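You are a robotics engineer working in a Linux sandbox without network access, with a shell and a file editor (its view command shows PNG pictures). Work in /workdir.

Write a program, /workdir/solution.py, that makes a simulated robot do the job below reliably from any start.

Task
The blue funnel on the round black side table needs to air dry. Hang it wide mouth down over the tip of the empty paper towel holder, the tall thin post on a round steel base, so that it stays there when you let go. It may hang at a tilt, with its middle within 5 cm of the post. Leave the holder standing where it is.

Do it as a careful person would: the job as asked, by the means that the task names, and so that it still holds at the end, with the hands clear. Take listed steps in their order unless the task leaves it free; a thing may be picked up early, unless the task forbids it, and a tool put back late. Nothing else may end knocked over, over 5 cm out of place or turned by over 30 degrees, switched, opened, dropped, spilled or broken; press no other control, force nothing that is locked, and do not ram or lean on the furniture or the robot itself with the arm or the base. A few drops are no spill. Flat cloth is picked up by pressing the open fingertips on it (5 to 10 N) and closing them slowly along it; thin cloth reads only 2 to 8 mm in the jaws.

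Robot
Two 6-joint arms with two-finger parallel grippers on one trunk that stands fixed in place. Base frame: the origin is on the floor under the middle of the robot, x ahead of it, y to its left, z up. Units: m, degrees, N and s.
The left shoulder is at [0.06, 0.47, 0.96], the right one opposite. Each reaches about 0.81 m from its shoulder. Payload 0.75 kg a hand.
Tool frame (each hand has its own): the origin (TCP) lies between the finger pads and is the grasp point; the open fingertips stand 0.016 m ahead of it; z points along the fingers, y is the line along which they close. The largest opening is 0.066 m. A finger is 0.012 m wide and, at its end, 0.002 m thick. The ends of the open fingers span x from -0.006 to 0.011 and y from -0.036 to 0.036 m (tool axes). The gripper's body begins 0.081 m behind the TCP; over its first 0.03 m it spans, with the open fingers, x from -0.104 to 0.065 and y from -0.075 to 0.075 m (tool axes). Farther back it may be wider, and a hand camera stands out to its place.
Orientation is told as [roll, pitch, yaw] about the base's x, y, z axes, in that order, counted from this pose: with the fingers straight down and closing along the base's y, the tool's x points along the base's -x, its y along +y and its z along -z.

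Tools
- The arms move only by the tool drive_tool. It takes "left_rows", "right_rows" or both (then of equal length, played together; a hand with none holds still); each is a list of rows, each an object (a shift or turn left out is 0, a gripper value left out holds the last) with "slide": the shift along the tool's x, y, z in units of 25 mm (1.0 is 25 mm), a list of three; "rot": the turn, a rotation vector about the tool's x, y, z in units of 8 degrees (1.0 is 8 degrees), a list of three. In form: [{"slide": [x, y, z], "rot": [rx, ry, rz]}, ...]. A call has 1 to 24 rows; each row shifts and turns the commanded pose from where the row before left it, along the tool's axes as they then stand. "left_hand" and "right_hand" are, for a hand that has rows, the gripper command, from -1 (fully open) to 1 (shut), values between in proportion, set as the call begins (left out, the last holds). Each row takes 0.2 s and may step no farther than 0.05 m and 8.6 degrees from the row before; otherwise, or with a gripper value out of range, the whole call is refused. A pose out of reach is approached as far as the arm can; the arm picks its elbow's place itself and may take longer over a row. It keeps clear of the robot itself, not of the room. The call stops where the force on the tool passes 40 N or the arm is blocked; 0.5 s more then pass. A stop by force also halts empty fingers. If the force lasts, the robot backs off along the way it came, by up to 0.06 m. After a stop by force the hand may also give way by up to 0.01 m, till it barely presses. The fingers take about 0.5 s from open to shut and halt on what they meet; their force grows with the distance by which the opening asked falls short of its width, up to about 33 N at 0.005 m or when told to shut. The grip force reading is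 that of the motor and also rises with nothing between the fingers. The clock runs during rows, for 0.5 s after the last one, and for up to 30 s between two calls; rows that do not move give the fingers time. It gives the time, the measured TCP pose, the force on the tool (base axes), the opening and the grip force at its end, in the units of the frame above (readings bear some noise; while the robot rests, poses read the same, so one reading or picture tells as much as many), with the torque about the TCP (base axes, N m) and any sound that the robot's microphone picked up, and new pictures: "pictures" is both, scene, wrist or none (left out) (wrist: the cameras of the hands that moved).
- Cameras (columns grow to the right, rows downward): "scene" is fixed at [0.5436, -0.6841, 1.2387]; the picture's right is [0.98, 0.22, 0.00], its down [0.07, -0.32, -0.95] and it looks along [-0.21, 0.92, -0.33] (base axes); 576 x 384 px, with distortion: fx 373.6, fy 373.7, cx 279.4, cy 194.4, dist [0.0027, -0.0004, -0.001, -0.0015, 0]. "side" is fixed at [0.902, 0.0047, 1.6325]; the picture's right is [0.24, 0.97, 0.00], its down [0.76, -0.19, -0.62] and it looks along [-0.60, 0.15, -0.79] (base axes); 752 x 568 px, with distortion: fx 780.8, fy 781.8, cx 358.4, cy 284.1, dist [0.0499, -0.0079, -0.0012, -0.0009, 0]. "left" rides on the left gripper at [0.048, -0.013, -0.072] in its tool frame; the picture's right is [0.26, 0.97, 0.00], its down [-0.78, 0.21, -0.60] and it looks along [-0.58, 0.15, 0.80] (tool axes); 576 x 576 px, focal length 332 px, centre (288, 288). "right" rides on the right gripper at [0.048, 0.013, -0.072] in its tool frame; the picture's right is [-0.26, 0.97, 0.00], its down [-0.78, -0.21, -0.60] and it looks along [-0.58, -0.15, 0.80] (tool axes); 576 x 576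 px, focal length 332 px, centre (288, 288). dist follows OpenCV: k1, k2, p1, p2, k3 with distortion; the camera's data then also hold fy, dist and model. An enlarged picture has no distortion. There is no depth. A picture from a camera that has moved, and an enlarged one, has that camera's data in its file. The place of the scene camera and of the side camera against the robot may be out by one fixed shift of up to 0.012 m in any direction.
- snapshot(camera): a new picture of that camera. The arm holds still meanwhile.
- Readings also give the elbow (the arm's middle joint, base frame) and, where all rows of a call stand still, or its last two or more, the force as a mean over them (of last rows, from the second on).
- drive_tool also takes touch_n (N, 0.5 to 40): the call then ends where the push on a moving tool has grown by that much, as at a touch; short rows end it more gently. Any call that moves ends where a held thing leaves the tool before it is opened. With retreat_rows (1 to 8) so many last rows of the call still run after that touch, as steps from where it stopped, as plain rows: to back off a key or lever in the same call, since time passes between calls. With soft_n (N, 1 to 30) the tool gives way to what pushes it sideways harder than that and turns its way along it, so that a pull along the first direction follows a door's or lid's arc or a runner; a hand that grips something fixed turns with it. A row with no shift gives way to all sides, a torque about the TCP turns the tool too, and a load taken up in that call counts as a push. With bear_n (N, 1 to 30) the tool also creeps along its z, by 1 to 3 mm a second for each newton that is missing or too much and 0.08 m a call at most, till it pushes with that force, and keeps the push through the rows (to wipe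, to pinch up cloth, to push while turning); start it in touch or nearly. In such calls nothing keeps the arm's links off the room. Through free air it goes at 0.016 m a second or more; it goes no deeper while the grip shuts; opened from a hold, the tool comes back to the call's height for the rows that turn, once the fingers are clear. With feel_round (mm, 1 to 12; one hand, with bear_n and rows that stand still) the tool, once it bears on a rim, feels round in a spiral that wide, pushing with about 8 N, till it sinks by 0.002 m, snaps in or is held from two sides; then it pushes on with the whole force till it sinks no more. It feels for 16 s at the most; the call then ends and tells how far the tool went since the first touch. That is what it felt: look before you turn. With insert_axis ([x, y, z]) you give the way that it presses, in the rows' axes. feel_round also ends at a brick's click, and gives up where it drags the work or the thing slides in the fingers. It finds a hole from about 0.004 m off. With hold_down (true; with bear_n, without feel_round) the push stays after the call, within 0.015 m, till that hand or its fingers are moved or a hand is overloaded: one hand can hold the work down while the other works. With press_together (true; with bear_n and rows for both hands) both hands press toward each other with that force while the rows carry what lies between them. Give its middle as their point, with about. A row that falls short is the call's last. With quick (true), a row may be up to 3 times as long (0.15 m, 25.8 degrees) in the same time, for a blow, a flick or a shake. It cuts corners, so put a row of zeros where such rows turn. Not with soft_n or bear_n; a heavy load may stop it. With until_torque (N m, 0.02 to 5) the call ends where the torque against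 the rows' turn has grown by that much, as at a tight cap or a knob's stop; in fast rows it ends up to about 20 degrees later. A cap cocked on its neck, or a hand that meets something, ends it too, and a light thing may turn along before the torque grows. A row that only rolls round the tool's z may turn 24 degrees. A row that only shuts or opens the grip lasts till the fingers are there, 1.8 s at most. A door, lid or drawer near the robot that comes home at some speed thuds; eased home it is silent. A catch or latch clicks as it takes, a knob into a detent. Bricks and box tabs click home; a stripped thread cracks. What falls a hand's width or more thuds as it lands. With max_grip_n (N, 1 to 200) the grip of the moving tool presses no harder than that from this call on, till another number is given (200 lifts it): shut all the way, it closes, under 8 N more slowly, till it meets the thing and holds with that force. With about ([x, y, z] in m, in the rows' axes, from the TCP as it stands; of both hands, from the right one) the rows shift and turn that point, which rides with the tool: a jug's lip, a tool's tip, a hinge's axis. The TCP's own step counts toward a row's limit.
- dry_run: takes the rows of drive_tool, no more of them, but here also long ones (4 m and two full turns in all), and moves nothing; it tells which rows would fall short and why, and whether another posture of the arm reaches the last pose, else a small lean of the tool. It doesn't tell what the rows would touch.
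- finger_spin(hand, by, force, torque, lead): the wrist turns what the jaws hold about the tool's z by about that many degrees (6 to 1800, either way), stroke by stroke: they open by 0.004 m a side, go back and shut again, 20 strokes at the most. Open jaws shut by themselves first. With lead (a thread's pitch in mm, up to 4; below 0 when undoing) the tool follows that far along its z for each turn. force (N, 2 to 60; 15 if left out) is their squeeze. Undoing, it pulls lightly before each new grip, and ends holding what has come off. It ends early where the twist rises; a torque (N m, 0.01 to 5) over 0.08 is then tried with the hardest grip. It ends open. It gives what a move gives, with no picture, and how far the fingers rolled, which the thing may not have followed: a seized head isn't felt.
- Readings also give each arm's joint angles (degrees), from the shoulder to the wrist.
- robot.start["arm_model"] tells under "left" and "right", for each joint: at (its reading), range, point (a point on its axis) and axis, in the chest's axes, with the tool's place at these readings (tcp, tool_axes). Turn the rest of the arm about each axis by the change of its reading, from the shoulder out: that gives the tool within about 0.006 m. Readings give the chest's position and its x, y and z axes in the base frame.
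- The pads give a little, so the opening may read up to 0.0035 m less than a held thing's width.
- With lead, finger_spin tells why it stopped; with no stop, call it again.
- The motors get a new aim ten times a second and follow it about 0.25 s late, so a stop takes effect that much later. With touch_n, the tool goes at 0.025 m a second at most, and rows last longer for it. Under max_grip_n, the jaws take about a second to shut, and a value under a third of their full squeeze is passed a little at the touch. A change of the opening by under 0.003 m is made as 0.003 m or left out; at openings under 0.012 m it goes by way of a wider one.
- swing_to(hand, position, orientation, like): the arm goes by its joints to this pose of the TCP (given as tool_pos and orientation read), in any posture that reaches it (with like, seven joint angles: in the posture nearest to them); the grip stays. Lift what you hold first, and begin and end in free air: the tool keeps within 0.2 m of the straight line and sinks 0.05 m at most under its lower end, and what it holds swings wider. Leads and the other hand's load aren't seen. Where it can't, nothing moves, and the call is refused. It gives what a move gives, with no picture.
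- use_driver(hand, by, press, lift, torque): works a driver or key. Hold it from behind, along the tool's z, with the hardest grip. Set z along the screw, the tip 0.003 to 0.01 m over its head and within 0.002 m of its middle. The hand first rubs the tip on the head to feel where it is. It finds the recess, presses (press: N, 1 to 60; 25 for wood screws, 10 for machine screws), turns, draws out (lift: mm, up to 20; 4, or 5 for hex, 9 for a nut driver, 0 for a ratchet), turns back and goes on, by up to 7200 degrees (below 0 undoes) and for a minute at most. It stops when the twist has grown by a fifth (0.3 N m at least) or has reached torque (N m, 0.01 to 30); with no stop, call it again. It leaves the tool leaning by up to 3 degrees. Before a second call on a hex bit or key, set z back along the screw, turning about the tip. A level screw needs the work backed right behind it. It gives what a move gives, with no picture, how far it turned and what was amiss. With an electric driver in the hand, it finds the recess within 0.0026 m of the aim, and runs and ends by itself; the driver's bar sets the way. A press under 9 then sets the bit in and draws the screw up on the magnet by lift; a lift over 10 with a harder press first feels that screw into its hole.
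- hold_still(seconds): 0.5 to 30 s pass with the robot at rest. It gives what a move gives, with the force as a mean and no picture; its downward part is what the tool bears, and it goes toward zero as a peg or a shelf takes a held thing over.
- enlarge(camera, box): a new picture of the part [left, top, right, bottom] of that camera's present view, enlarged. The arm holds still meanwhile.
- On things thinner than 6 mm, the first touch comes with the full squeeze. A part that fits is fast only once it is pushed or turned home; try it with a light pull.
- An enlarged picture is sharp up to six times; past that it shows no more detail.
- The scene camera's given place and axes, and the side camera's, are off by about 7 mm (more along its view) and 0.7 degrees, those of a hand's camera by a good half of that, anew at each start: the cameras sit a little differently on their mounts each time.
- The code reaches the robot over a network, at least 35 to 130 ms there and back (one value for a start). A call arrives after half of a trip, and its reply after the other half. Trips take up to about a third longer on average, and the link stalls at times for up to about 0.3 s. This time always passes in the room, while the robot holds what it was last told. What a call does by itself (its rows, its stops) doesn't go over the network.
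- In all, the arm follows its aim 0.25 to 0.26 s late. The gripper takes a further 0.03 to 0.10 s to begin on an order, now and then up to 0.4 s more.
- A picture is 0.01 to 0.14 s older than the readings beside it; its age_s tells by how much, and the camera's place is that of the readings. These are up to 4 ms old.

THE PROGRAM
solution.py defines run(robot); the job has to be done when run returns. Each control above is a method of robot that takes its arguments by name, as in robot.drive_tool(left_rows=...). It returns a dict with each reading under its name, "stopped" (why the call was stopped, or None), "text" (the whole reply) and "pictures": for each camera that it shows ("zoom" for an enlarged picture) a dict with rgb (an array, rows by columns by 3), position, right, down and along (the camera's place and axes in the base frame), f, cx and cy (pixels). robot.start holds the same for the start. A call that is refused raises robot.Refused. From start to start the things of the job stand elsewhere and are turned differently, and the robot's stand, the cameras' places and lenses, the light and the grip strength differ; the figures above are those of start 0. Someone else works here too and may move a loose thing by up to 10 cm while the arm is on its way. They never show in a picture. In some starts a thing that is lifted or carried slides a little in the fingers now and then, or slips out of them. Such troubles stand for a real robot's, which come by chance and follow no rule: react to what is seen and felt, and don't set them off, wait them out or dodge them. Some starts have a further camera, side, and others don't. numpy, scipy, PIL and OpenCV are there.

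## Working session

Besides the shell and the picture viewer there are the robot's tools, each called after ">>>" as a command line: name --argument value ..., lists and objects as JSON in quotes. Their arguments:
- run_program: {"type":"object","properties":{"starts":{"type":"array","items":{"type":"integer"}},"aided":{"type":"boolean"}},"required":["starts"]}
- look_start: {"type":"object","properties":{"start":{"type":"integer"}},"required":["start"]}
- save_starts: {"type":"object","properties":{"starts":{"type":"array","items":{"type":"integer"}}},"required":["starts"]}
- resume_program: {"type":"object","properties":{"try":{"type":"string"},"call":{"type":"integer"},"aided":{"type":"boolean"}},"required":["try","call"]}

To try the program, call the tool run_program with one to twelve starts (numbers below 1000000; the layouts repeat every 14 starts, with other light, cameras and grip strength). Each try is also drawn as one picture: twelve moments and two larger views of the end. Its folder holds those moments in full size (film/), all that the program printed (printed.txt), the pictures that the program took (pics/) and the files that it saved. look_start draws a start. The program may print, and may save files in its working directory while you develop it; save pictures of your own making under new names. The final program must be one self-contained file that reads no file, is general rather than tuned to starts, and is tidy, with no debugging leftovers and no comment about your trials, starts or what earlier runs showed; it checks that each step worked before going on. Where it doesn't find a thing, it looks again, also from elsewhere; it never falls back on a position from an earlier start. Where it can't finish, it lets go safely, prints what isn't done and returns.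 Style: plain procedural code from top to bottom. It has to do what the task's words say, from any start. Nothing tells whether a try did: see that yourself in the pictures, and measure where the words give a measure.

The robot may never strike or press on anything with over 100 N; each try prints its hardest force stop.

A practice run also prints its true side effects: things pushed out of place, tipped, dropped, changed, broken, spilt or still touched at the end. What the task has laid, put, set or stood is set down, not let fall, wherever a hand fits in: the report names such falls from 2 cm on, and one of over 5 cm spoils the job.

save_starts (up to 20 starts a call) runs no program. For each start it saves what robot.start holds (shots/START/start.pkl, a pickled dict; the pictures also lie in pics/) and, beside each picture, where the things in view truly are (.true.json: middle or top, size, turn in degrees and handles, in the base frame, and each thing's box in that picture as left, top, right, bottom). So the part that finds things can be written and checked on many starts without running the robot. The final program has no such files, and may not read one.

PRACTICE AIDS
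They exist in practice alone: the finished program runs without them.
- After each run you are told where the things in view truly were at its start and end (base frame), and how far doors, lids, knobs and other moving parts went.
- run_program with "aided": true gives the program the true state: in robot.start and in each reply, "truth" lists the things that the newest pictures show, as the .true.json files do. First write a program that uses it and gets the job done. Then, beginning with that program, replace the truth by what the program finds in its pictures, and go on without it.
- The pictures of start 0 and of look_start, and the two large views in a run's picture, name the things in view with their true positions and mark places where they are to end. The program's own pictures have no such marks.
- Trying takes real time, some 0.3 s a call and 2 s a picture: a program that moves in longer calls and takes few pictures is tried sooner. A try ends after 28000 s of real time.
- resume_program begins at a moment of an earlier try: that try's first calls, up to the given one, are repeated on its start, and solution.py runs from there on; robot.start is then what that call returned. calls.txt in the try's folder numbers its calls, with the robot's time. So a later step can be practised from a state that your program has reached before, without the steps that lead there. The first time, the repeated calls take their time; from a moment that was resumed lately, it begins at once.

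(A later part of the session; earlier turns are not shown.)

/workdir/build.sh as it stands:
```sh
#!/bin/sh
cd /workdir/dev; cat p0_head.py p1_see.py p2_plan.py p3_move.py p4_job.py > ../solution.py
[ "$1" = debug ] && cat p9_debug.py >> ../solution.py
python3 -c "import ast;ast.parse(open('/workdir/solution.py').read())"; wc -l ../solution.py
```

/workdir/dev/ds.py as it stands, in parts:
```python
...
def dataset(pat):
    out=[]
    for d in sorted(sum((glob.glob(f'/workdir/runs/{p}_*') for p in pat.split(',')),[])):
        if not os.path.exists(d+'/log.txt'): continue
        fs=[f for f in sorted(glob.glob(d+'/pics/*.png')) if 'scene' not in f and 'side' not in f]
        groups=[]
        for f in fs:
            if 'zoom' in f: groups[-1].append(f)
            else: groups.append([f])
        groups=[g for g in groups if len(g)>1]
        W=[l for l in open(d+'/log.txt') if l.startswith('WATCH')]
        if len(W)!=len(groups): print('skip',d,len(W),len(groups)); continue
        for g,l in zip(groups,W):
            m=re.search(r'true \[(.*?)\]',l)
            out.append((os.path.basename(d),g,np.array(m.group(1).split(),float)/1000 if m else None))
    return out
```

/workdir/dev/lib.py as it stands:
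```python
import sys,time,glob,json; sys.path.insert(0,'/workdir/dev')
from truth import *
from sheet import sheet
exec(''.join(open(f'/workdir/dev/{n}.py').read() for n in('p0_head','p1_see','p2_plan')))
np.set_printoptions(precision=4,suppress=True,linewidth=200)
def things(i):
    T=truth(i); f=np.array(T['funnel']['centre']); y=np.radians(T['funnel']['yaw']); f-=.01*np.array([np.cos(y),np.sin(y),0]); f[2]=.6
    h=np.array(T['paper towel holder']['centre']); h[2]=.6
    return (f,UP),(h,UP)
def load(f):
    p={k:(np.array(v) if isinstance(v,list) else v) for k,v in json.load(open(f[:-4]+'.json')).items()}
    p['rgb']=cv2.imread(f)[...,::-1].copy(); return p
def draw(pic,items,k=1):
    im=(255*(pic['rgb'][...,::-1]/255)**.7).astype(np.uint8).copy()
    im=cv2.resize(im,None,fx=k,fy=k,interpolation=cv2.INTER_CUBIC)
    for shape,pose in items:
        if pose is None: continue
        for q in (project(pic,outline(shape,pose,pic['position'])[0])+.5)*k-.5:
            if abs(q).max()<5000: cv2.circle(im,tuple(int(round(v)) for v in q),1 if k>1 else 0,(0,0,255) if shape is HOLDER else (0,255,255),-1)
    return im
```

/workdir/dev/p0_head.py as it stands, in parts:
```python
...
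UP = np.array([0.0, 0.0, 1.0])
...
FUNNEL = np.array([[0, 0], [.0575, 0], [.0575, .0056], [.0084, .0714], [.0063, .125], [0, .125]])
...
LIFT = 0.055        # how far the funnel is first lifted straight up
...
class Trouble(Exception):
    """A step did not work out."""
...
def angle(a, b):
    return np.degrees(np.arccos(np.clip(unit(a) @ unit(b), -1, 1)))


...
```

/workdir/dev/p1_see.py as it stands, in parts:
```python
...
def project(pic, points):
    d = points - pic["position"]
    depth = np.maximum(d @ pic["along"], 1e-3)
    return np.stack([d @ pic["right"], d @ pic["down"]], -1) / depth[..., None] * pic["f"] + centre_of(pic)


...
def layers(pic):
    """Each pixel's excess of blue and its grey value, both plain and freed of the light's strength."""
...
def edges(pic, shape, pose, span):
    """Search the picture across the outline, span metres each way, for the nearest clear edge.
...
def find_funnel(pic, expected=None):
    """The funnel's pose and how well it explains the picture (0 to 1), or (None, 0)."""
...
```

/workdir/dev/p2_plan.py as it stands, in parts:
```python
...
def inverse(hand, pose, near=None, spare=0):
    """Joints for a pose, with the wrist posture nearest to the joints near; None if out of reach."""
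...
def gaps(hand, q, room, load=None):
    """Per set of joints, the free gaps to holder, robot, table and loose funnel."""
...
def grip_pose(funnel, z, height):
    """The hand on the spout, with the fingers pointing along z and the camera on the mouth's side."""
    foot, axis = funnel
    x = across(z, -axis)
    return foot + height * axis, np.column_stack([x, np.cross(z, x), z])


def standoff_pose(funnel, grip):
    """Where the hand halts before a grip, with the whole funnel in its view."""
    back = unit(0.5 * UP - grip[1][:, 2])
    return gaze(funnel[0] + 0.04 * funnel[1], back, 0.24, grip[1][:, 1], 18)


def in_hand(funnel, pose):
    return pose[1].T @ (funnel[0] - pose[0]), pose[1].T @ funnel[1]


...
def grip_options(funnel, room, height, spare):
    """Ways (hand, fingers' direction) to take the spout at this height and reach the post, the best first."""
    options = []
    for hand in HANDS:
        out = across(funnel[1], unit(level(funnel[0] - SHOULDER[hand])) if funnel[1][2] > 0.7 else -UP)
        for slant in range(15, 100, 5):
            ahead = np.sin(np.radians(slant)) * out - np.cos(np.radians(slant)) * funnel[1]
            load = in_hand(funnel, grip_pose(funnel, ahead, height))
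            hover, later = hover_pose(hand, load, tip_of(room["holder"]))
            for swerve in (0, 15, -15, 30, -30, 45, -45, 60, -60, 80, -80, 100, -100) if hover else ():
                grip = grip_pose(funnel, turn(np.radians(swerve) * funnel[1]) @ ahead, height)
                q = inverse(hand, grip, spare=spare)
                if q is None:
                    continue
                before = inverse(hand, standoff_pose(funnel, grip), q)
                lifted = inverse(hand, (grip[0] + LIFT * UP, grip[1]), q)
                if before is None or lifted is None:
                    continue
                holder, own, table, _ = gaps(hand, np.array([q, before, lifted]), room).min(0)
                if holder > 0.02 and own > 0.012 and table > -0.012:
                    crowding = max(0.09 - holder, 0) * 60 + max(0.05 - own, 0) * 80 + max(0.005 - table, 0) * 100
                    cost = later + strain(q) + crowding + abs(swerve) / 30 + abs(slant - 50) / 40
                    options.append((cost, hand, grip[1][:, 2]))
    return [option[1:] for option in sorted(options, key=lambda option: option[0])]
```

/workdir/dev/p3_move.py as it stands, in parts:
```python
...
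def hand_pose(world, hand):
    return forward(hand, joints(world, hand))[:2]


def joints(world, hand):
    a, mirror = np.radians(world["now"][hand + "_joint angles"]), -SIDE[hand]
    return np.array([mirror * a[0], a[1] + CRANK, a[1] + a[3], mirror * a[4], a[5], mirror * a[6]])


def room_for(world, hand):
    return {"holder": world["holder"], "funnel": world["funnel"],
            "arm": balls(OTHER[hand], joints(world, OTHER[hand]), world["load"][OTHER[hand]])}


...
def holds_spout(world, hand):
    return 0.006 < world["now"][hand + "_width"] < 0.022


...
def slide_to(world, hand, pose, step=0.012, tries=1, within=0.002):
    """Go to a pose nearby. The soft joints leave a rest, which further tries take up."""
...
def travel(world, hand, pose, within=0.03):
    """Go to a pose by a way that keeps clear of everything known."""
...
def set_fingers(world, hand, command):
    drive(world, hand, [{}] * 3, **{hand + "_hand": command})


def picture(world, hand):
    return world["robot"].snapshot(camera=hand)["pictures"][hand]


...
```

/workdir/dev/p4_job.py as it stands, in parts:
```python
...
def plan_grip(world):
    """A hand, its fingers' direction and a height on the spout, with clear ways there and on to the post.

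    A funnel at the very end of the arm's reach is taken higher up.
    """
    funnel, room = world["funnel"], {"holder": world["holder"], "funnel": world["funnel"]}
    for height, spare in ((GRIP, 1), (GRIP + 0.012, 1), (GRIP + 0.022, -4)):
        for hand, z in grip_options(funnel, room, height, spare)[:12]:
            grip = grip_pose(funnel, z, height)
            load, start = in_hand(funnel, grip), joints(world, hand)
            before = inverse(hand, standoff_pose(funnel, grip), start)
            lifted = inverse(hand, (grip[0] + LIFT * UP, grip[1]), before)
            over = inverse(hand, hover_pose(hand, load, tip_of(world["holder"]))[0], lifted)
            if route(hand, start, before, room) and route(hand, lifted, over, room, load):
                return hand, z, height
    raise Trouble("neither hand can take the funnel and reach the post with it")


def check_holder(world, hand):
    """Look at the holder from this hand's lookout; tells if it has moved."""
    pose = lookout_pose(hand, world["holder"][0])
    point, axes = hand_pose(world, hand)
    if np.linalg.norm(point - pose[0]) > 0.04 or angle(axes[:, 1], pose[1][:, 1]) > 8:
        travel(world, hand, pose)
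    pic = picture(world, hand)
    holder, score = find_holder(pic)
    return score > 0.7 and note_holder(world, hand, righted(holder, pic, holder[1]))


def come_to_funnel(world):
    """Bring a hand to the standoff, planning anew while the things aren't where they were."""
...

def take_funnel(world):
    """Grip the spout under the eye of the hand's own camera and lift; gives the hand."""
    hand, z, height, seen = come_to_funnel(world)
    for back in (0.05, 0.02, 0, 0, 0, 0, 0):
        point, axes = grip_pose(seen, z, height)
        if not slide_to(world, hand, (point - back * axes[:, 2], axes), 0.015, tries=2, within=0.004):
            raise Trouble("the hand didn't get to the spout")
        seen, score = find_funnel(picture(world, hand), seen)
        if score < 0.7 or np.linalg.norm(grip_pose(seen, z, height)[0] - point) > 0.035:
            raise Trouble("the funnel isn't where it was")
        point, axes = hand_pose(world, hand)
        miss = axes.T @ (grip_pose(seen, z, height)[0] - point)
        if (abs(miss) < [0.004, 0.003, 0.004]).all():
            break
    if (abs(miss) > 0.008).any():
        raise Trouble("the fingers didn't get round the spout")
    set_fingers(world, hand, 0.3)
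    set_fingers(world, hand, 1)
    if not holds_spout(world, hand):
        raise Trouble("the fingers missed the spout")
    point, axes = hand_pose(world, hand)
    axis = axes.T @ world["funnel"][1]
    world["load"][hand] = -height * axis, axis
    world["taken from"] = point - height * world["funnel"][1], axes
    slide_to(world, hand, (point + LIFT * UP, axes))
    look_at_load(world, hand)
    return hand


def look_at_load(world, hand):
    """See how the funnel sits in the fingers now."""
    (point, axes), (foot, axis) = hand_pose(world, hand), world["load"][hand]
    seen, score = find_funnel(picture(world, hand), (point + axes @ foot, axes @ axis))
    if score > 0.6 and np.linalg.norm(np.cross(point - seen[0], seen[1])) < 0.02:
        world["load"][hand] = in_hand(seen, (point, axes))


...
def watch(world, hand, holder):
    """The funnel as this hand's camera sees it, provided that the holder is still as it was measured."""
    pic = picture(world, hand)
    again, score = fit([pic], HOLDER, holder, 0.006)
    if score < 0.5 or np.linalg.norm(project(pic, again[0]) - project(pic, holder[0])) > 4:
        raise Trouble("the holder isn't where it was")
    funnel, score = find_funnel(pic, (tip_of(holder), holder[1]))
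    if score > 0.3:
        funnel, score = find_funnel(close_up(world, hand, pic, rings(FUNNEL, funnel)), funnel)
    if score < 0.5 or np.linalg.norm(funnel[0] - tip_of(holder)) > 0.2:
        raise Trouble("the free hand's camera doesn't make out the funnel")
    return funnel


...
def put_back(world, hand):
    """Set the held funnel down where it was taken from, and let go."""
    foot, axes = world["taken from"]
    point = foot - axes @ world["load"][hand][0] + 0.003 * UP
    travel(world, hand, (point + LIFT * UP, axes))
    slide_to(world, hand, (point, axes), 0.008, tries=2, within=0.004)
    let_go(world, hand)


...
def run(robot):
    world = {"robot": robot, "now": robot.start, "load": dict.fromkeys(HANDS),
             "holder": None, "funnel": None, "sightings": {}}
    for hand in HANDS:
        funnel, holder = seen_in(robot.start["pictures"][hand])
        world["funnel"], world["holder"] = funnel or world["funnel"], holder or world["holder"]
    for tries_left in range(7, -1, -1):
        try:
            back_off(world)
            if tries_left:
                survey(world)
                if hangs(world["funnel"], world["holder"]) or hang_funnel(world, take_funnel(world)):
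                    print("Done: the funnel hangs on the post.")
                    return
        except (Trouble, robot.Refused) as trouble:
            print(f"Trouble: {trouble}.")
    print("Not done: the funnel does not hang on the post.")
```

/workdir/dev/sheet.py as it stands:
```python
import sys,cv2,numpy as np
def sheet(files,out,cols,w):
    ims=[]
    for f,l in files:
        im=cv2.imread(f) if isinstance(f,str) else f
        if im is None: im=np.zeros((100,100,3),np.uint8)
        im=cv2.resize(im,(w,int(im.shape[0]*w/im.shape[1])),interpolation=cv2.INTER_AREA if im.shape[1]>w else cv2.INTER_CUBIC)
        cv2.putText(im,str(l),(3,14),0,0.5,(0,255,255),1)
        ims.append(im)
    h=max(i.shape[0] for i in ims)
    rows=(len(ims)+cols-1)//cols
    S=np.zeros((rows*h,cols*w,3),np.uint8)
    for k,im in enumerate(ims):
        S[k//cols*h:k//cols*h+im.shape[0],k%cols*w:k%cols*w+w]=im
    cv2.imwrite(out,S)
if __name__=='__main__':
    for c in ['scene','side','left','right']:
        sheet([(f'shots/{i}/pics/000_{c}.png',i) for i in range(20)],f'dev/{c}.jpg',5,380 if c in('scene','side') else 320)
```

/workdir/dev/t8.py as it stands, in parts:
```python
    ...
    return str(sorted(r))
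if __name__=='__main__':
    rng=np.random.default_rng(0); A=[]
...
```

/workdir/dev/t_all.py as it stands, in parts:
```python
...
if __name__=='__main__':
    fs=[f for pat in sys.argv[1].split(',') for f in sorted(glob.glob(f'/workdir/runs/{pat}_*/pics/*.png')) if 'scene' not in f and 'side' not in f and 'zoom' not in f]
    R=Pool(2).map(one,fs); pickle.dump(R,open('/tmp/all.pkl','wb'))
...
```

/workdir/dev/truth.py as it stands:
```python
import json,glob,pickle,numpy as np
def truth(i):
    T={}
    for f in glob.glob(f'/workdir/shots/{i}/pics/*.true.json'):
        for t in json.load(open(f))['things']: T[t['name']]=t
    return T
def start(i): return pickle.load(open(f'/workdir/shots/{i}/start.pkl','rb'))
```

```bash
cd /workdir && head -42 runs/010_start49/log.txt | cut -c1-170; grep -B8 "Looking again" runs/010_start45/log.txt | cut -c1-170;  sed -n "/_hand': 1}/,\$p" runs/010_start46/log.txt | cut -c1-170 | head -14; ls runs/010_start49/pics | grep png | head -16 | tr '\n' ' '
```

```text
  funnel 0.95 [0.3449 0.1796 0.6067] tilt 4.2
  holder 0.35 [0.4201 0.0161 0.5199] tilt 12.9
  funnel 0.92 [0.322  0.2292 0.6156] tilt 2.6
  holder 0.91 [ 0.4839 -0.0596  0.6007] tilt 2.4
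   t3.5 l 11 rows  at [0.2606, 0.263, 1.1632] q [40, -20, 0, 92, 8, 94, -21] F 15 w 0.066 
  funnel 0.95 [0.3462 0.1895 0.6147] tilt 3.0
  holder 0.84 [ 0.4766 -0.064   0.5951] tilt 4.0
   t7.1 r 10 rows  at [0.2754, -0.2684, 1.1553] q [40, -15, 0, 88, 4, 98, -14] F 15 w 0.066 
  funnel none
  holder 0.92 [ 0.4932 -0.0636  0.6   ] tilt 2.7
PLAN left 55 45 0.092 (array([0.3043, 0.1967, 0.5976]), array([0., 0., 1.])) [ 0.4849 -0.0638  0.5976]
  holder 0.92 [ 0.4947 -0.0619  0.6   ] tilt 2.5
   t12.6 l 15 rows  at [0.3119, 0.2678, 0.7842] q [28, 16, 0, 135, 44, 27, -105] F 6 w 0.066 
  funnel 0.96 [0.3164 0.2046 0.595 ] tilt 3.7 grip in tool [-26.8   1.  113.6] axis [-0.37 -0.05 -0.93]
  holder 0.93 [ 0.4943 -0.0614  0.5999] tilt 2.5
   t18.2 l 21 rows  at [0.3101, 0.2449, 0.7123] q [14, 45, 0, 133, -80, -54, -2] F 10 w 0.066 
   t19.0 l 1 rows  at [0.3099, 0.2448, 0.7137] q [13, 45, 0, 132, -82, -54, 0] F 8 w 0.066 
  funnel 0.96 [0.2869 0.1844 0.6099] tilt 2.2 grip in tool [-29.  -18.9  59.5] axis [-0.83  0.03 -0.55]
Trouble: the funnel isn't where it was.
   t20.5 l 3 rows {'left_hand': -1} at [0.3103, 0.2447, 0.7138] q [13, 45, 0, 132, -82, -54, 0] F 7 w 0.066 
   t23.3 l 11 rows  at [0.3178, 0.3259, 0.8067] q [-4, 25, 0, 138, -109, -60, 17] F 15 w 0.066 
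   t29.9 l 26 rows  at [0.2579, 0.266, 1.162] q [41, -21, 0, 93, 7, 94, -21] F 9 w 0.066 
  funnel 0.94 [0.346  0.1893 0.6147] tilt 2.8
  holder 0.83 [ 0.476  -0.0652  0.5953] tilt 4.0
   t31.7 r 1 rows  at [0.2744, -0.27, 1.1556] q [40, -16, 0, 89, 4, 98, -14] F 10 w 0.066 
  funnel none
  holder 0.90 [ 0.492  -0.0643  0.6   ] tilt 2.8
PLAN left 55 45 0.092 (array([0.3035, 0.1956, 0.5976]), array([0., 0., 1.])) [ 0.484  -0.0647  0.5976]
  holder 0.92 [ 0.4951 -0.0611  0.6003] tilt 2.5
   t37.0 l 15 rows  at [0.3122, 0.2618, 0.7889] q [28, 15, 0, 134, 43, 28, -104] F 6 w 0.066 
  funnel 0.96 [0.3168 0.2041 0.5951] tilt 3.7 grip in tool [-18.9   1.9 115.8] axis [-0.37 -0.05 -0.93]
  holder 0.92 [ 0.4927 -0.0632  0.6002] tilt 2.6
   t42.9 l 21 rows  at [0.3122, 0.2465, 0.7129] q [13, 45, 0, 132, -81, -54, -1] F 9 w 0.066 
   t43.8 l 1 rows  at [0.3118, 0.2442, 0.7149] q [13, 45, 0, 132, -82, -55, -1] F 11 w 0.066 
  funnel 0.96 [0.2867 0.1847 0.6096] tilt 3.0 grip in tool [-27.8 -22.3  61. ] axis [-0.85  0.04 -0.53]
Trouble: the funnel isn't where it was.
   t45.1 l 3 rows {'left_hand': -1} at [0.3121, 0.2443, 0.7151] q [13, 45, 0, 132, -82, -55, -1] F 10 w 0.066 
   t47.9 l 11 rows  at [0.3178, 0.3247, 0.8056] q [-4, 26, 0, 138, -109, -60, 16] F 14 w 0.066 
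   t54.6 l 26 rows  at [0.2581, 0.2656, 1.1622] q [41, -21, 0, 93, 7, 94, -21] F 9 w 0.066 
  funnel 0.94 [0.346  0.1889 0.6144] tilt 3.1
  holder 0.85 [ 0.4772 -0.0667  0.5958] tilt 3.9
   t56.3 r 1 rows  at [0.2731, -0.2691, 1.1593] q [41, -16, 0, 88, 4, 99, -13] F 4 w 0.066 
  measured (array([0.488 , 0.1923, 0.6295]), array([ 0.0068, -0.1008,  0.9949]))
  funnel 0.82 [0.4906 0.1492 1.0528] tilt 3.6 grip in tool [-288.1  -37.3   13.1] axis [-0.43 -0.03 -0.9 ]
  funnel 0.67 [0.4886 0.1468 1.0527] tilt 3.8 grip in tool [-285.2  -37.2   11.6] axis [-0.43 -0.03 -0.9 ]
WATCH depth,beside [-72.5   5.3] tilt 2.2 rel [ -3.3  -0.3 135. ]
   t42.9 l 5 rows  at [0.4882, 0.1523, 1.0837] q [36, 6, 0, 90, 2, 37, 1] F 8 w 0.0151 
   t43.8 l 1 rows  at [0.4892, 0.1542, 1.0831] q [36, 6, 0, 90, 2, 37, 0] F 6 w 0.0151 
  funnel 0.66 [0.4919 0.1564 1.0152] tilt 3.3 grip in tool [-273.9  -34.9   50.5] axis [-0.44 -0.03 -0.9 ]
  funnel 0.50 [0.4898 0.1538 1.0153] tilt 3.7 grip in tool [-270.6  -34.9   48.6] axis [-0.43 -0.03 -0.9 ]
Looking again from elsewhere: the free hand's camera doesn't make out the funnel.
   t39.3 l 3 rows {'left_hand': 1} at [0.4776, 0.188, 0.6956] q [36, 53, 0, 116, 5, -49, 1] F 9 w 0.0172 
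   t40.8 l 5 rows  at [0.4734, 0.191, 0.7336] q [36, 45, 0, 120, 5, -44, 0] F 17 w 0.0172 
  funnel 1.00 [0.4654 0.1921 0.6425] tilt 3.8 grip in tool [ 0.5 -0.8 -2.7] axis [-0.88 -0.01 -0.47]
  LOAD h 91.2 [-0.88 -0.01 -0.47]
Trouble: the funnel slipped out of the fingers.
   t44.3 l 3 rows {'left_hand': -1} at [0.4823, 0.1892, 0.8097] q [36, 32, 0, 123, 9, -33, -4] F 2 w 0.0659 
   t47.0 l 11 rows  at [0.4102, 0.2318, 0.8967] q [37, 6, 0, 141, 15, -25, -9] F 16 w 0.0659 
   t50.6 l 15 rows  at [0.2823, 0.2592, 1.1618] q [41, -18, 0, 90, 3, 92, -8] F 7 w 0.0659 
  funnel 0.97 [0.5161 0.2105 0.6145] tilt 3.0
  holder 0.89 [0.5668 0.0177 0.6004] tilt 3.0
   t52.1 r 1 rows  at [0.2817, -0.2586, 1.1658] q [41, -18, 0, 90, 4, 92, -9] F 3 w 0.0659 
  funnel 0.93 [0.526  0.1731 0.5898] tilt 0.4
  holder 0.92 [ 0.5934 -0.0038  0.5981] tilt 0.8
PLAN left 60 0 0.092 (array([0.5113, 0.1862, 0.5993]), array([0., 0., 1.])) [0.5801 0.007  0.5993]
000_left.png 000_right.png 000_scene.png 000_side.png 002_left.png 005_right.png 006_right.png 009_left.png 010_right.png 014_left.png 021_left.png 023_right.png 024_right.png 027_left.png 028_right.png 032_left.png 
```

```bash
cd /workdir/dev && export OMP_NUM_THREADS=1 OPENBLAS_NUM_THREADS=1; cat > t3.py <<'E'
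from lib import *
import os
from multiprocessing import Pool
def pairs(pat):
    out=[]
    for d in sorted(sum((glob.glob(f'/workdir/runs/{p}_*') for p in pat.split(',')),[])):
        fs=[f for f in sorted(glob.glob(d+'/pics/*.png')) if 'scene' not in f and 'side' not in f]
        # a zoom of the funnel follows a wide picture singly; skip the copies that enlarge saves
        for a,b in zip(fs,fs[1:]):
            if 'zoom' in a and 'zoom' not in b: out.append((b,a))
    return out
def one(ab):
    w,z=load(ab[0]),load(ab[1])
    if (layers(z)['blue']>.25).mean()<.12: return None
    F,s0=find_funnel(w)
    if F is None: return None
    G,s=find_funnel(z,F)
    return s,s0,ab[1],G,np.linalg.norm(F[0]-G[0])
def pict(f,F,s):
    p=load(f); pts,n,gap,grain,clear=edges(p,FUNNEL,F,.0015); px=project(p,pts)
    im=(255*(p['rgb'][...,::-1]/255)**.7).astype(np.uint8).copy()
    for q,g,gr,cl in zip(px,gap,grain,clear):
        col=(0,255,0) if cl>.7 and abs(g)<max(1.2*gr,.0007) else (0,0,255) if cl>.7 else (0,255,255)
        cv2.circle(im,tuple(int(v) for v in q),2,col,-1)
    return im,f.split('/')[3]+f' {s:.2f}'
if __name__=='__main__':
    R=sorted([r for r in Pool(2).map(one,pairs(sys.argv[1])) if r],key=lambda r:r[0])
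    print(len(R),np.percentile([r[0] for r in R],[0,5,25,50,75]),np.percentile([r[4] for r in R],[50,90,100]))
    seen=set(); ims=[]
    for s,s0,f,G,d in R:
        k=f.split('/')[3]
        if k not in seen and len(ims)<8: seen.add(k); ims.append(pict(f,G,s))
    sheet(ims,'a.jpg',4,450)
E
python3 t3.py 009,010
```

```text
84 [0.6502 0.6938 0.7681 0.8084 0.8305] [0.0031 0.0439 0.0588]
```

View /workdir/dev/a.jpg

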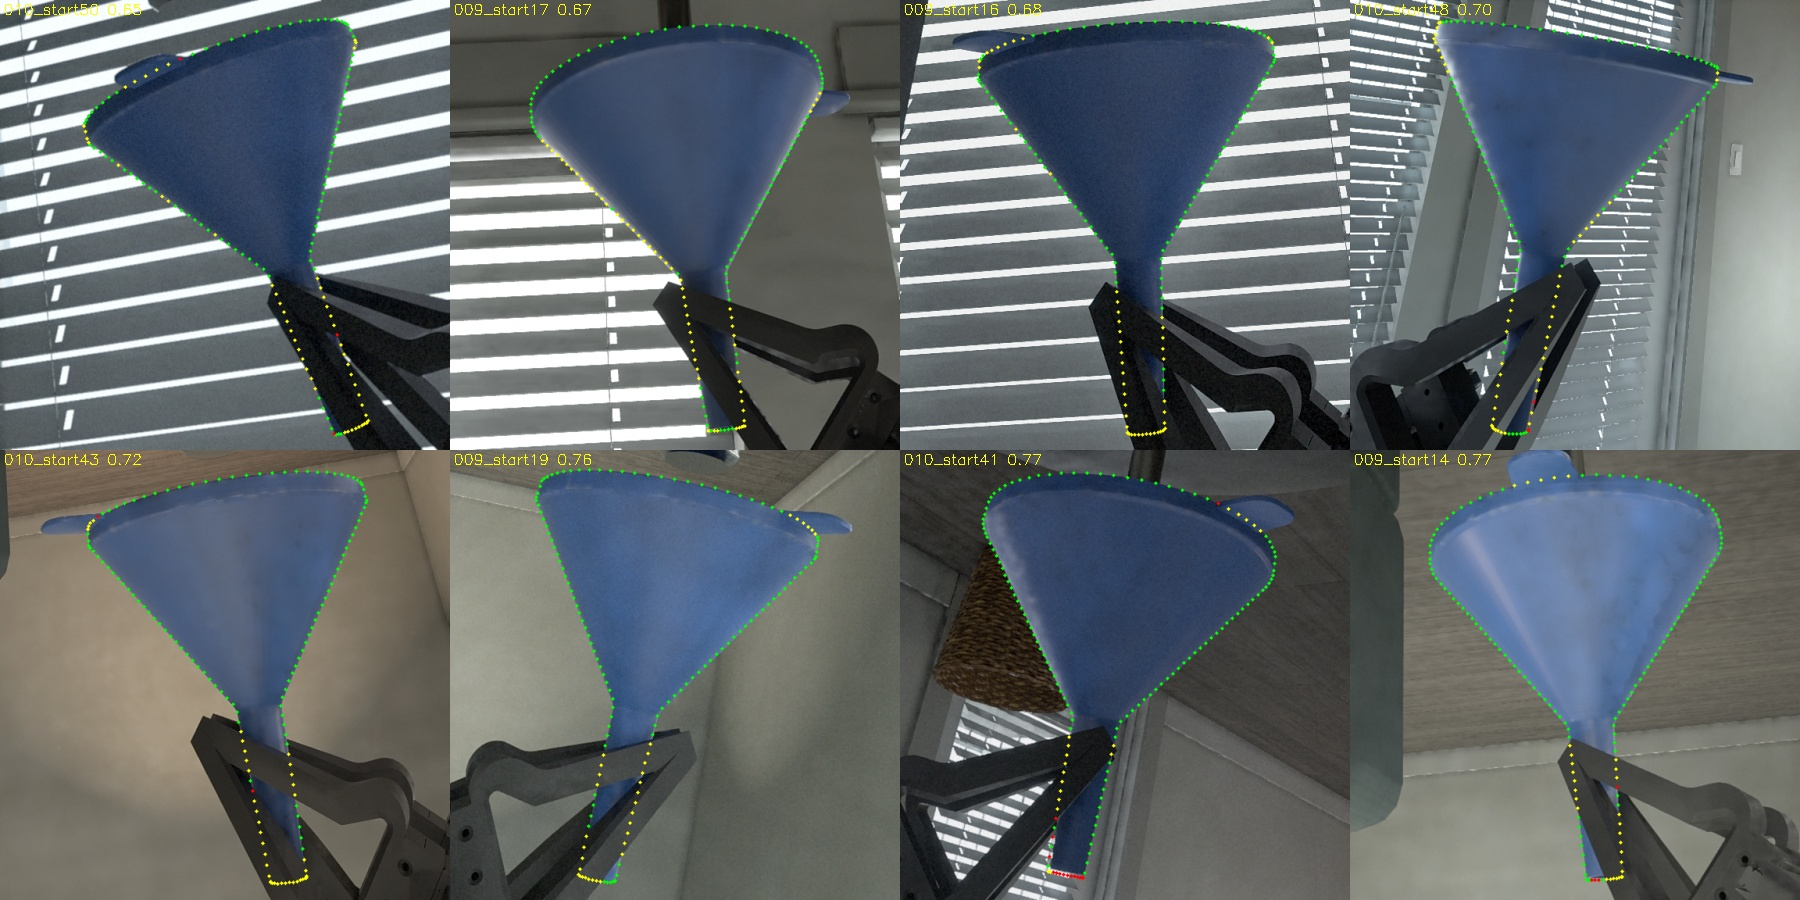

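```bash
cd /workdir/dev; python3 - <<'E'
s=open('p2_plan.py').read()
s=s.replace('''                before = inverse(hand, standoff_pose(funnel, grip), q)
                lifted = inverse(hand, (grip[0] + LIFT * UP, grip[1]), q)
                if before is None or lifted is None:
                    continue
                holder, own, table, _ = gaps(hand, np.array([q, before, lifted]), room).min(0)
''','''                others = [inverse(hand, pose, q) for pose in (
                    standoff_pose(funnel, grip), drawn_back(grip, APPROACH), raised(grip, LIFT))]
                if any(other is None for other in others):
                    continue
                holder, own, table, _ = gaps(hand, np.array([q, *others]), room).min(0)
''')
s=s.replace('''def standoff_pose(''','''def drawn_back(pose, distance):
    return pose[0] - distance * pose[1][:, 2], pose[1]


def raised(pose, height):
    return pose[0] + height * UP, pose[1]


def standoff_pose(''')
open('p2_plan.py','w').write(s)
s=open('p0_head.py').read()
s=s.replace("LIFT = ","APPROACH = 0.070    # from how far the fingers go straight at the spout\nLIFT = ")
open('p0_head.py','w').write(s)

s=open('p4_job.py').read()
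s=s.replace('''    A funnel at the very end of the arm's reach is taken higher up.
''','''    A funnel at the very end of the arm's reach is taken higher up. Ways that failed twice come last.
''').replace('''        for hand, z in grip_options(funnel, room, height, spare)[:12]:
''','''        options = grip_options(funnel, room, height, spare)
        options.sort(key=lambda way: sum(way[0] == hand and angle(way[1], z) < 20 for hand, z in world["missed"]) // 2)
        for hand, z in options[:12]:
''').replace("(grip[0] + LIFT * UP, grip[1])","raised(grip, LIFT)")
a=s.index('def take_funnel'); b=s.index('def look_at_load')
s=s[:a]+'''def close_in(world, hand, z, height, seen):
    """Bring the open fingers round the spout in steps, aiming anew after each by the hand's own camera."""
    steps = [APPROACH, 0.04, 0.015, 0]
    travel(world, hand, drawn_back(grip_pose(seen, z, height), APPROACH))
    for _ in range(11):
        aim = grip_pose(seen, z, height)[0]
        seen, score = find_funnel(picture(world, hand), seen)
        if score < 0.65:
            raise Trouble("the funnel isn't where it was")
        grip, (point, axes) = grip_pose(seen, z, height), hand_pose(world, hand)
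        shift, miss = np.linalg.norm(grip[0] - aim), abs(axes.T @ (grip[0] - point))
        q = inverse(hand, grip, joints(world, hand), -4)
        if shift > 0.025 + steps[0] / 2 or q is None or gaps(hand, q, room_for(world, hand))[0, 0] < 0:
            raise Trouble("the funnel isn't where the hand can take it as planned")
        if (miss < [0.004, 0.003, 0.004]).all():
            return
        if len(steps) > 1 and shift < 0.008 + steps[0] / 6:
            steps.pop(0)
        if not slide_to(world, hand, drawn_back(grip, steps[0]), 0.015, tries=2, within=0.004):
            raise Trouble("the hand didn't get to the spout")
    if (miss > 0.009).any():
        raise Trouble("the fingers didn't get round the spout")


def take_funnel(world):
    """Grip the spout and lift the funnel; gives the hand that holds it."""
    hand, z, height, seen = come_to_funnel(world)
    world["missed"].append((hand, z))
    close_in(world, hand, z, height, seen)
    set_fingers(world, hand, 0.3)
    set_fingers(world, hand, 1)
    if not holds_spout(world, hand):
        raise Trouble("the fingers missed the spout")
    world["missed"].pop()
    point, axes = hand_pose(world, hand)
    world["taken from"] = point - height * world["funnel"][1], axes
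    world["load"][hand] = in_hand((world["taken from"][0], world["funnel"][1]), (point, axes))
    slide_to(world, hand, raised((point, axes), LIFT))
    look_at_load(world, hand)
    return hand


'''+s[b:]
s=s.replace('''            point, axes = hand_pose(world, hand)
            slide_to(world, hand, (point + (depth + 0.04) * UP, axes), tries=2)
''','''            slide_to(world, hand, raised(hand_pose(world, hand), depth + 0.04), tries=2)
''')
s=s.replace('''    point, axes = hand_pose(world, hand)
    for back in (0.10, 0.06, 0.03):
        if slide_to(world, hand, (point - back * axes[:, 2] + 0.4 * back * UP, axes)):
''','''    pose = hand_pose(world, hand)
    for back in (0.10, 0.06, 0.03):
        if slide_to(world, hand, raised(drawn_back(pose, back), 0.4 * back)):
''')
s=s.replace('''    point = foot - axes @ world["load"][hand][0] + 0.003 * UP
    travel(world, hand, (point + LIFT * UP, axes))
    slide_to(world, hand, (point, axes), 0.008, tries=2, within=0.004)
''','''    pose = foot - axes @ world["load"][hand][0], axes
    travel(world, hand, raised(pose, LIFT))
    slide_to(world, hand, raised(pose, 0.003), 0.008, tries=2, within=0.004)
''')
s=s.replace('"sightings": {}}','"sightings": {}, "missed": []}')
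s=s.replace("if score < 0.5 or np.linalg.norm(funnel[0] - tip_of","if score < 0.45 or np.linalg.norm(funnel[0] - tip_of")
open('p4_job.py','w').write(s)
E
cd .. && ./build.sh debug && python3 -c "import solution"
```

```text
1106 ../solution.py
```

>>> run_program --starts '[49,52,53,54,55,56,57,58,59,60,61,62]'

```text
start 49: the program ran to its end; ended at 62 s after 54 calls; force stops 0; side effects: none; picture: runs/011_start49/film.png
truly, at the start (base frame, m): funnel middle [0.311, 0.21, 0.662], turned 93.0 degrees; paper towel holder middle [0.487, -0.056, 0.776], turned -151.0 degrees
truly, at the end (base frame, m): funnel middle [0.48, -0.048, 0.956], turned 134.0 degrees; paper towel holder middle [0.487, -0.056, 0.776], turned -151.0 degrees
Done: the funnel hangs on the post.

start 52: the program ran to its end; ended at 64 s after 54 calls; force stops 0; side effects: none; picture: runs/011_start52/film.png
truly, at the start (base frame, m): funnel middle [0.437, 0.215, 0.662], turned 180.0 degrees; paper towel holder middle [0.565, -0.006, 0.776], turned -46.0 degrees
truly, at the end (base frame, m): funnel middle [0.553, -0.005, 0.955], turned 170.0 degrees; paper towel holder middle [0.565, -0.006, 0.776], turned -46.0 degrees
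Done: the funnel hangs on the post.

start 53: the program ran to its end; ended at 57 s after 55 calls; force stops 0; side effects: none; picture: runs/011_start53/film.png
truly, at the start (base frame, m): funnel middle [0.614, -0.152, 0.662], turned 48.0 degrees; paper towel holder middle [0.532, 0.082, 0.776], turned 146.0 degrees
truly, at the end (base frame, m): funnel middle [0.535, 0.091, 0.956], turned 66.0 degrees; paper towel holder middle [0.532, 0.082, 0.776], turned 145.0 degrees
Done: the funnel hangs on the post.

start 54: the program ran to its end; ended at 54 s after 49 calls; force stops 0; side effects: none; picture: runs/011_start54/film.png
truly, at the start (base frame, m): funnel middle [0.618, -0.214, 0.662], turned 168.0 degrees; paper towel holder middle [0.461, 0.1, 0.776], turned -156.0 degrees
truly, at the end (base frame, m): funnel middle [0.451, 0.097, 0.956], turned -161.0 degrees; paper towel holder middle [0.461, 0.1, 0.776], turned -156.0 degrees
Done: the funnel hangs on the post.

start 55: the program ran to its end; ended at 67 s after 54 calls; force stops 0; side effects: none; picture: runs/011_start55/film.png
truly, at the start (base frame, m): funnel middle [0.599, -0.24, 0.662], turned 73.0 degrees; paper towel holder middle [0.425, 0.024, 0.776], turned 102.0 degrees
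truly, at the end (base frame, m): funnel middle [0.423, 0.034, 0.956], turned 102.0 degrees; paper towel holder middle [0.425, 0.024, 0.776], turned 102.0 degrees
Done: the funnel hangs on the post.

start 56: the program ran to its end; ended at 61 s after 57 calls; force stops 0; side effects: none; picture: runs/011_start56/film.png
truly, at the start (base frame, m): funnel middle [0.357, -0.023, 0.662], turned -159.0 degrees; paper towel holder middle [0.625, 0.167, 0.776], turned -107.0 degrees
truly, at the end (base frame, m): funnel middle [0.618, 0.16, 0.956], turned -133.0 degrees; paper towel holder middle [0.625, 0.167, 0.776], turned -107.0 degrees
Done: the funnel hangs on the post.

start 57: the program ran to its end; ended at 56 s after 54 calls; force stops 0; side effects: none; picture: runs/011_start57/film.png
truly, at the start (base frame, m): funnel middle [0.376, -0.079, 0.662], turned -97.0 degrees; paper towel holder middle [0.539, 0.143, 0.776], turned -71.0 degrees
truly, at the end (base frame, m): funnel middle [0.542, 0.133, 0.956], turned -72.0 degrees; paper towel holder middle [0.539, 0.143, 0.776], turned -71.0 degrees
Done: the funnel hangs on the post.

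start 58: the program ran to its end; ended at 66 s after 54 calls; force stops 0; side effects: none; picture: runs/011_start58/film.png
truly, at the start (base frame, m): funnel middle [0.309, 0.195, 0.662], turned -143.0 degrees; paper towel holder middle [0.55, 0.071, 0.776], turned 59.0 degrees
truly, at the end (base frame, m): funnel middle [0.55, 0.06, 0.955], turned -88.0 degrees; paper towel holder middle [0.55, 0.071, 0.776], turned 59.0 degrees
Done: the funnel hangs on the post.

start 59: the program ran to its end; ended at 84 s after 71 calls; force stops 0; side effects: none; picture: runs/011_start59/film.png
truly, at the start (base frame, m): funnel middle [0.263, 0.192, 0.662], turned 33.0 degrees; paper towel holder middle [0.487, 0.152, 0.776], turned -156.0 degrees
truly, at the end (base frame, m): funnel middle [0.479, 0.158, 0.956], turned 141.0 degrees; paper towel holder middle [0.487, 0.152, 0.776], turned -156.0 degrees
Trouble: the funnel isn't where it was. | Done: the funnel hangs on the post.

start 60: the program ran to its end; ended at 66 s after 65 calls; force stops 0; side effects: none; picture: runs/011_start60/film.png
truly, at the start (base frame, m): funnel middle [0.398, 0.186, 0.662], turned 112.0 degrees; paper towel holder middle [0.565, 0.012, 0.776], turned 38.0 degrees
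truly, at the end (base frame, m): funnel middle [0.556, 0.017, 0.955], turned 146.0 degrees; paper towel holder middle [0.565, 0.012, 0.776], turned 38.0 degrees
Done: the funnel hangs on the post.

start 61: the program ran to its end; ended at 54 s after 51 calls; force stops 0; side effects: none; picture: runs/011_start61/film.png
truly, at the start (base frame, m): funnel middle [0.368, 0.067, 0.662], turned 132.0 degrees; paper towel holder middle [0.599, -0.026, 0.776], turned 88.0 degrees
truly, at the end (base frame, m): funnel middle [0.595, -0.017, 0.956], turned 103.0 degrees; paper towel holder middle [0.599, -0.026, 0.776], turned 88.0 degrees
Done: the funnel hangs on the post.

start 62: the program ran to its end; ended at 55 s after 51 calls; force stops 0; side effects: none; picture: runs/011_start62/film.png
truly, at the start (base frame, m): funnel middle [0.41, -0.19, 0.662], turned 1.0 degrees; paper towel holder middle [0.338, 0.002, 0.776], turned 149.0 degrees
truly, at the end (base frame, m): funnel middle [0.347, 0.006, 0.956], turned 23.0 degrees; paper towel holder middle [0.338, 0.002, 0.776], turned 149.0 degrees
Done: the funnel hangs on the post.
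```

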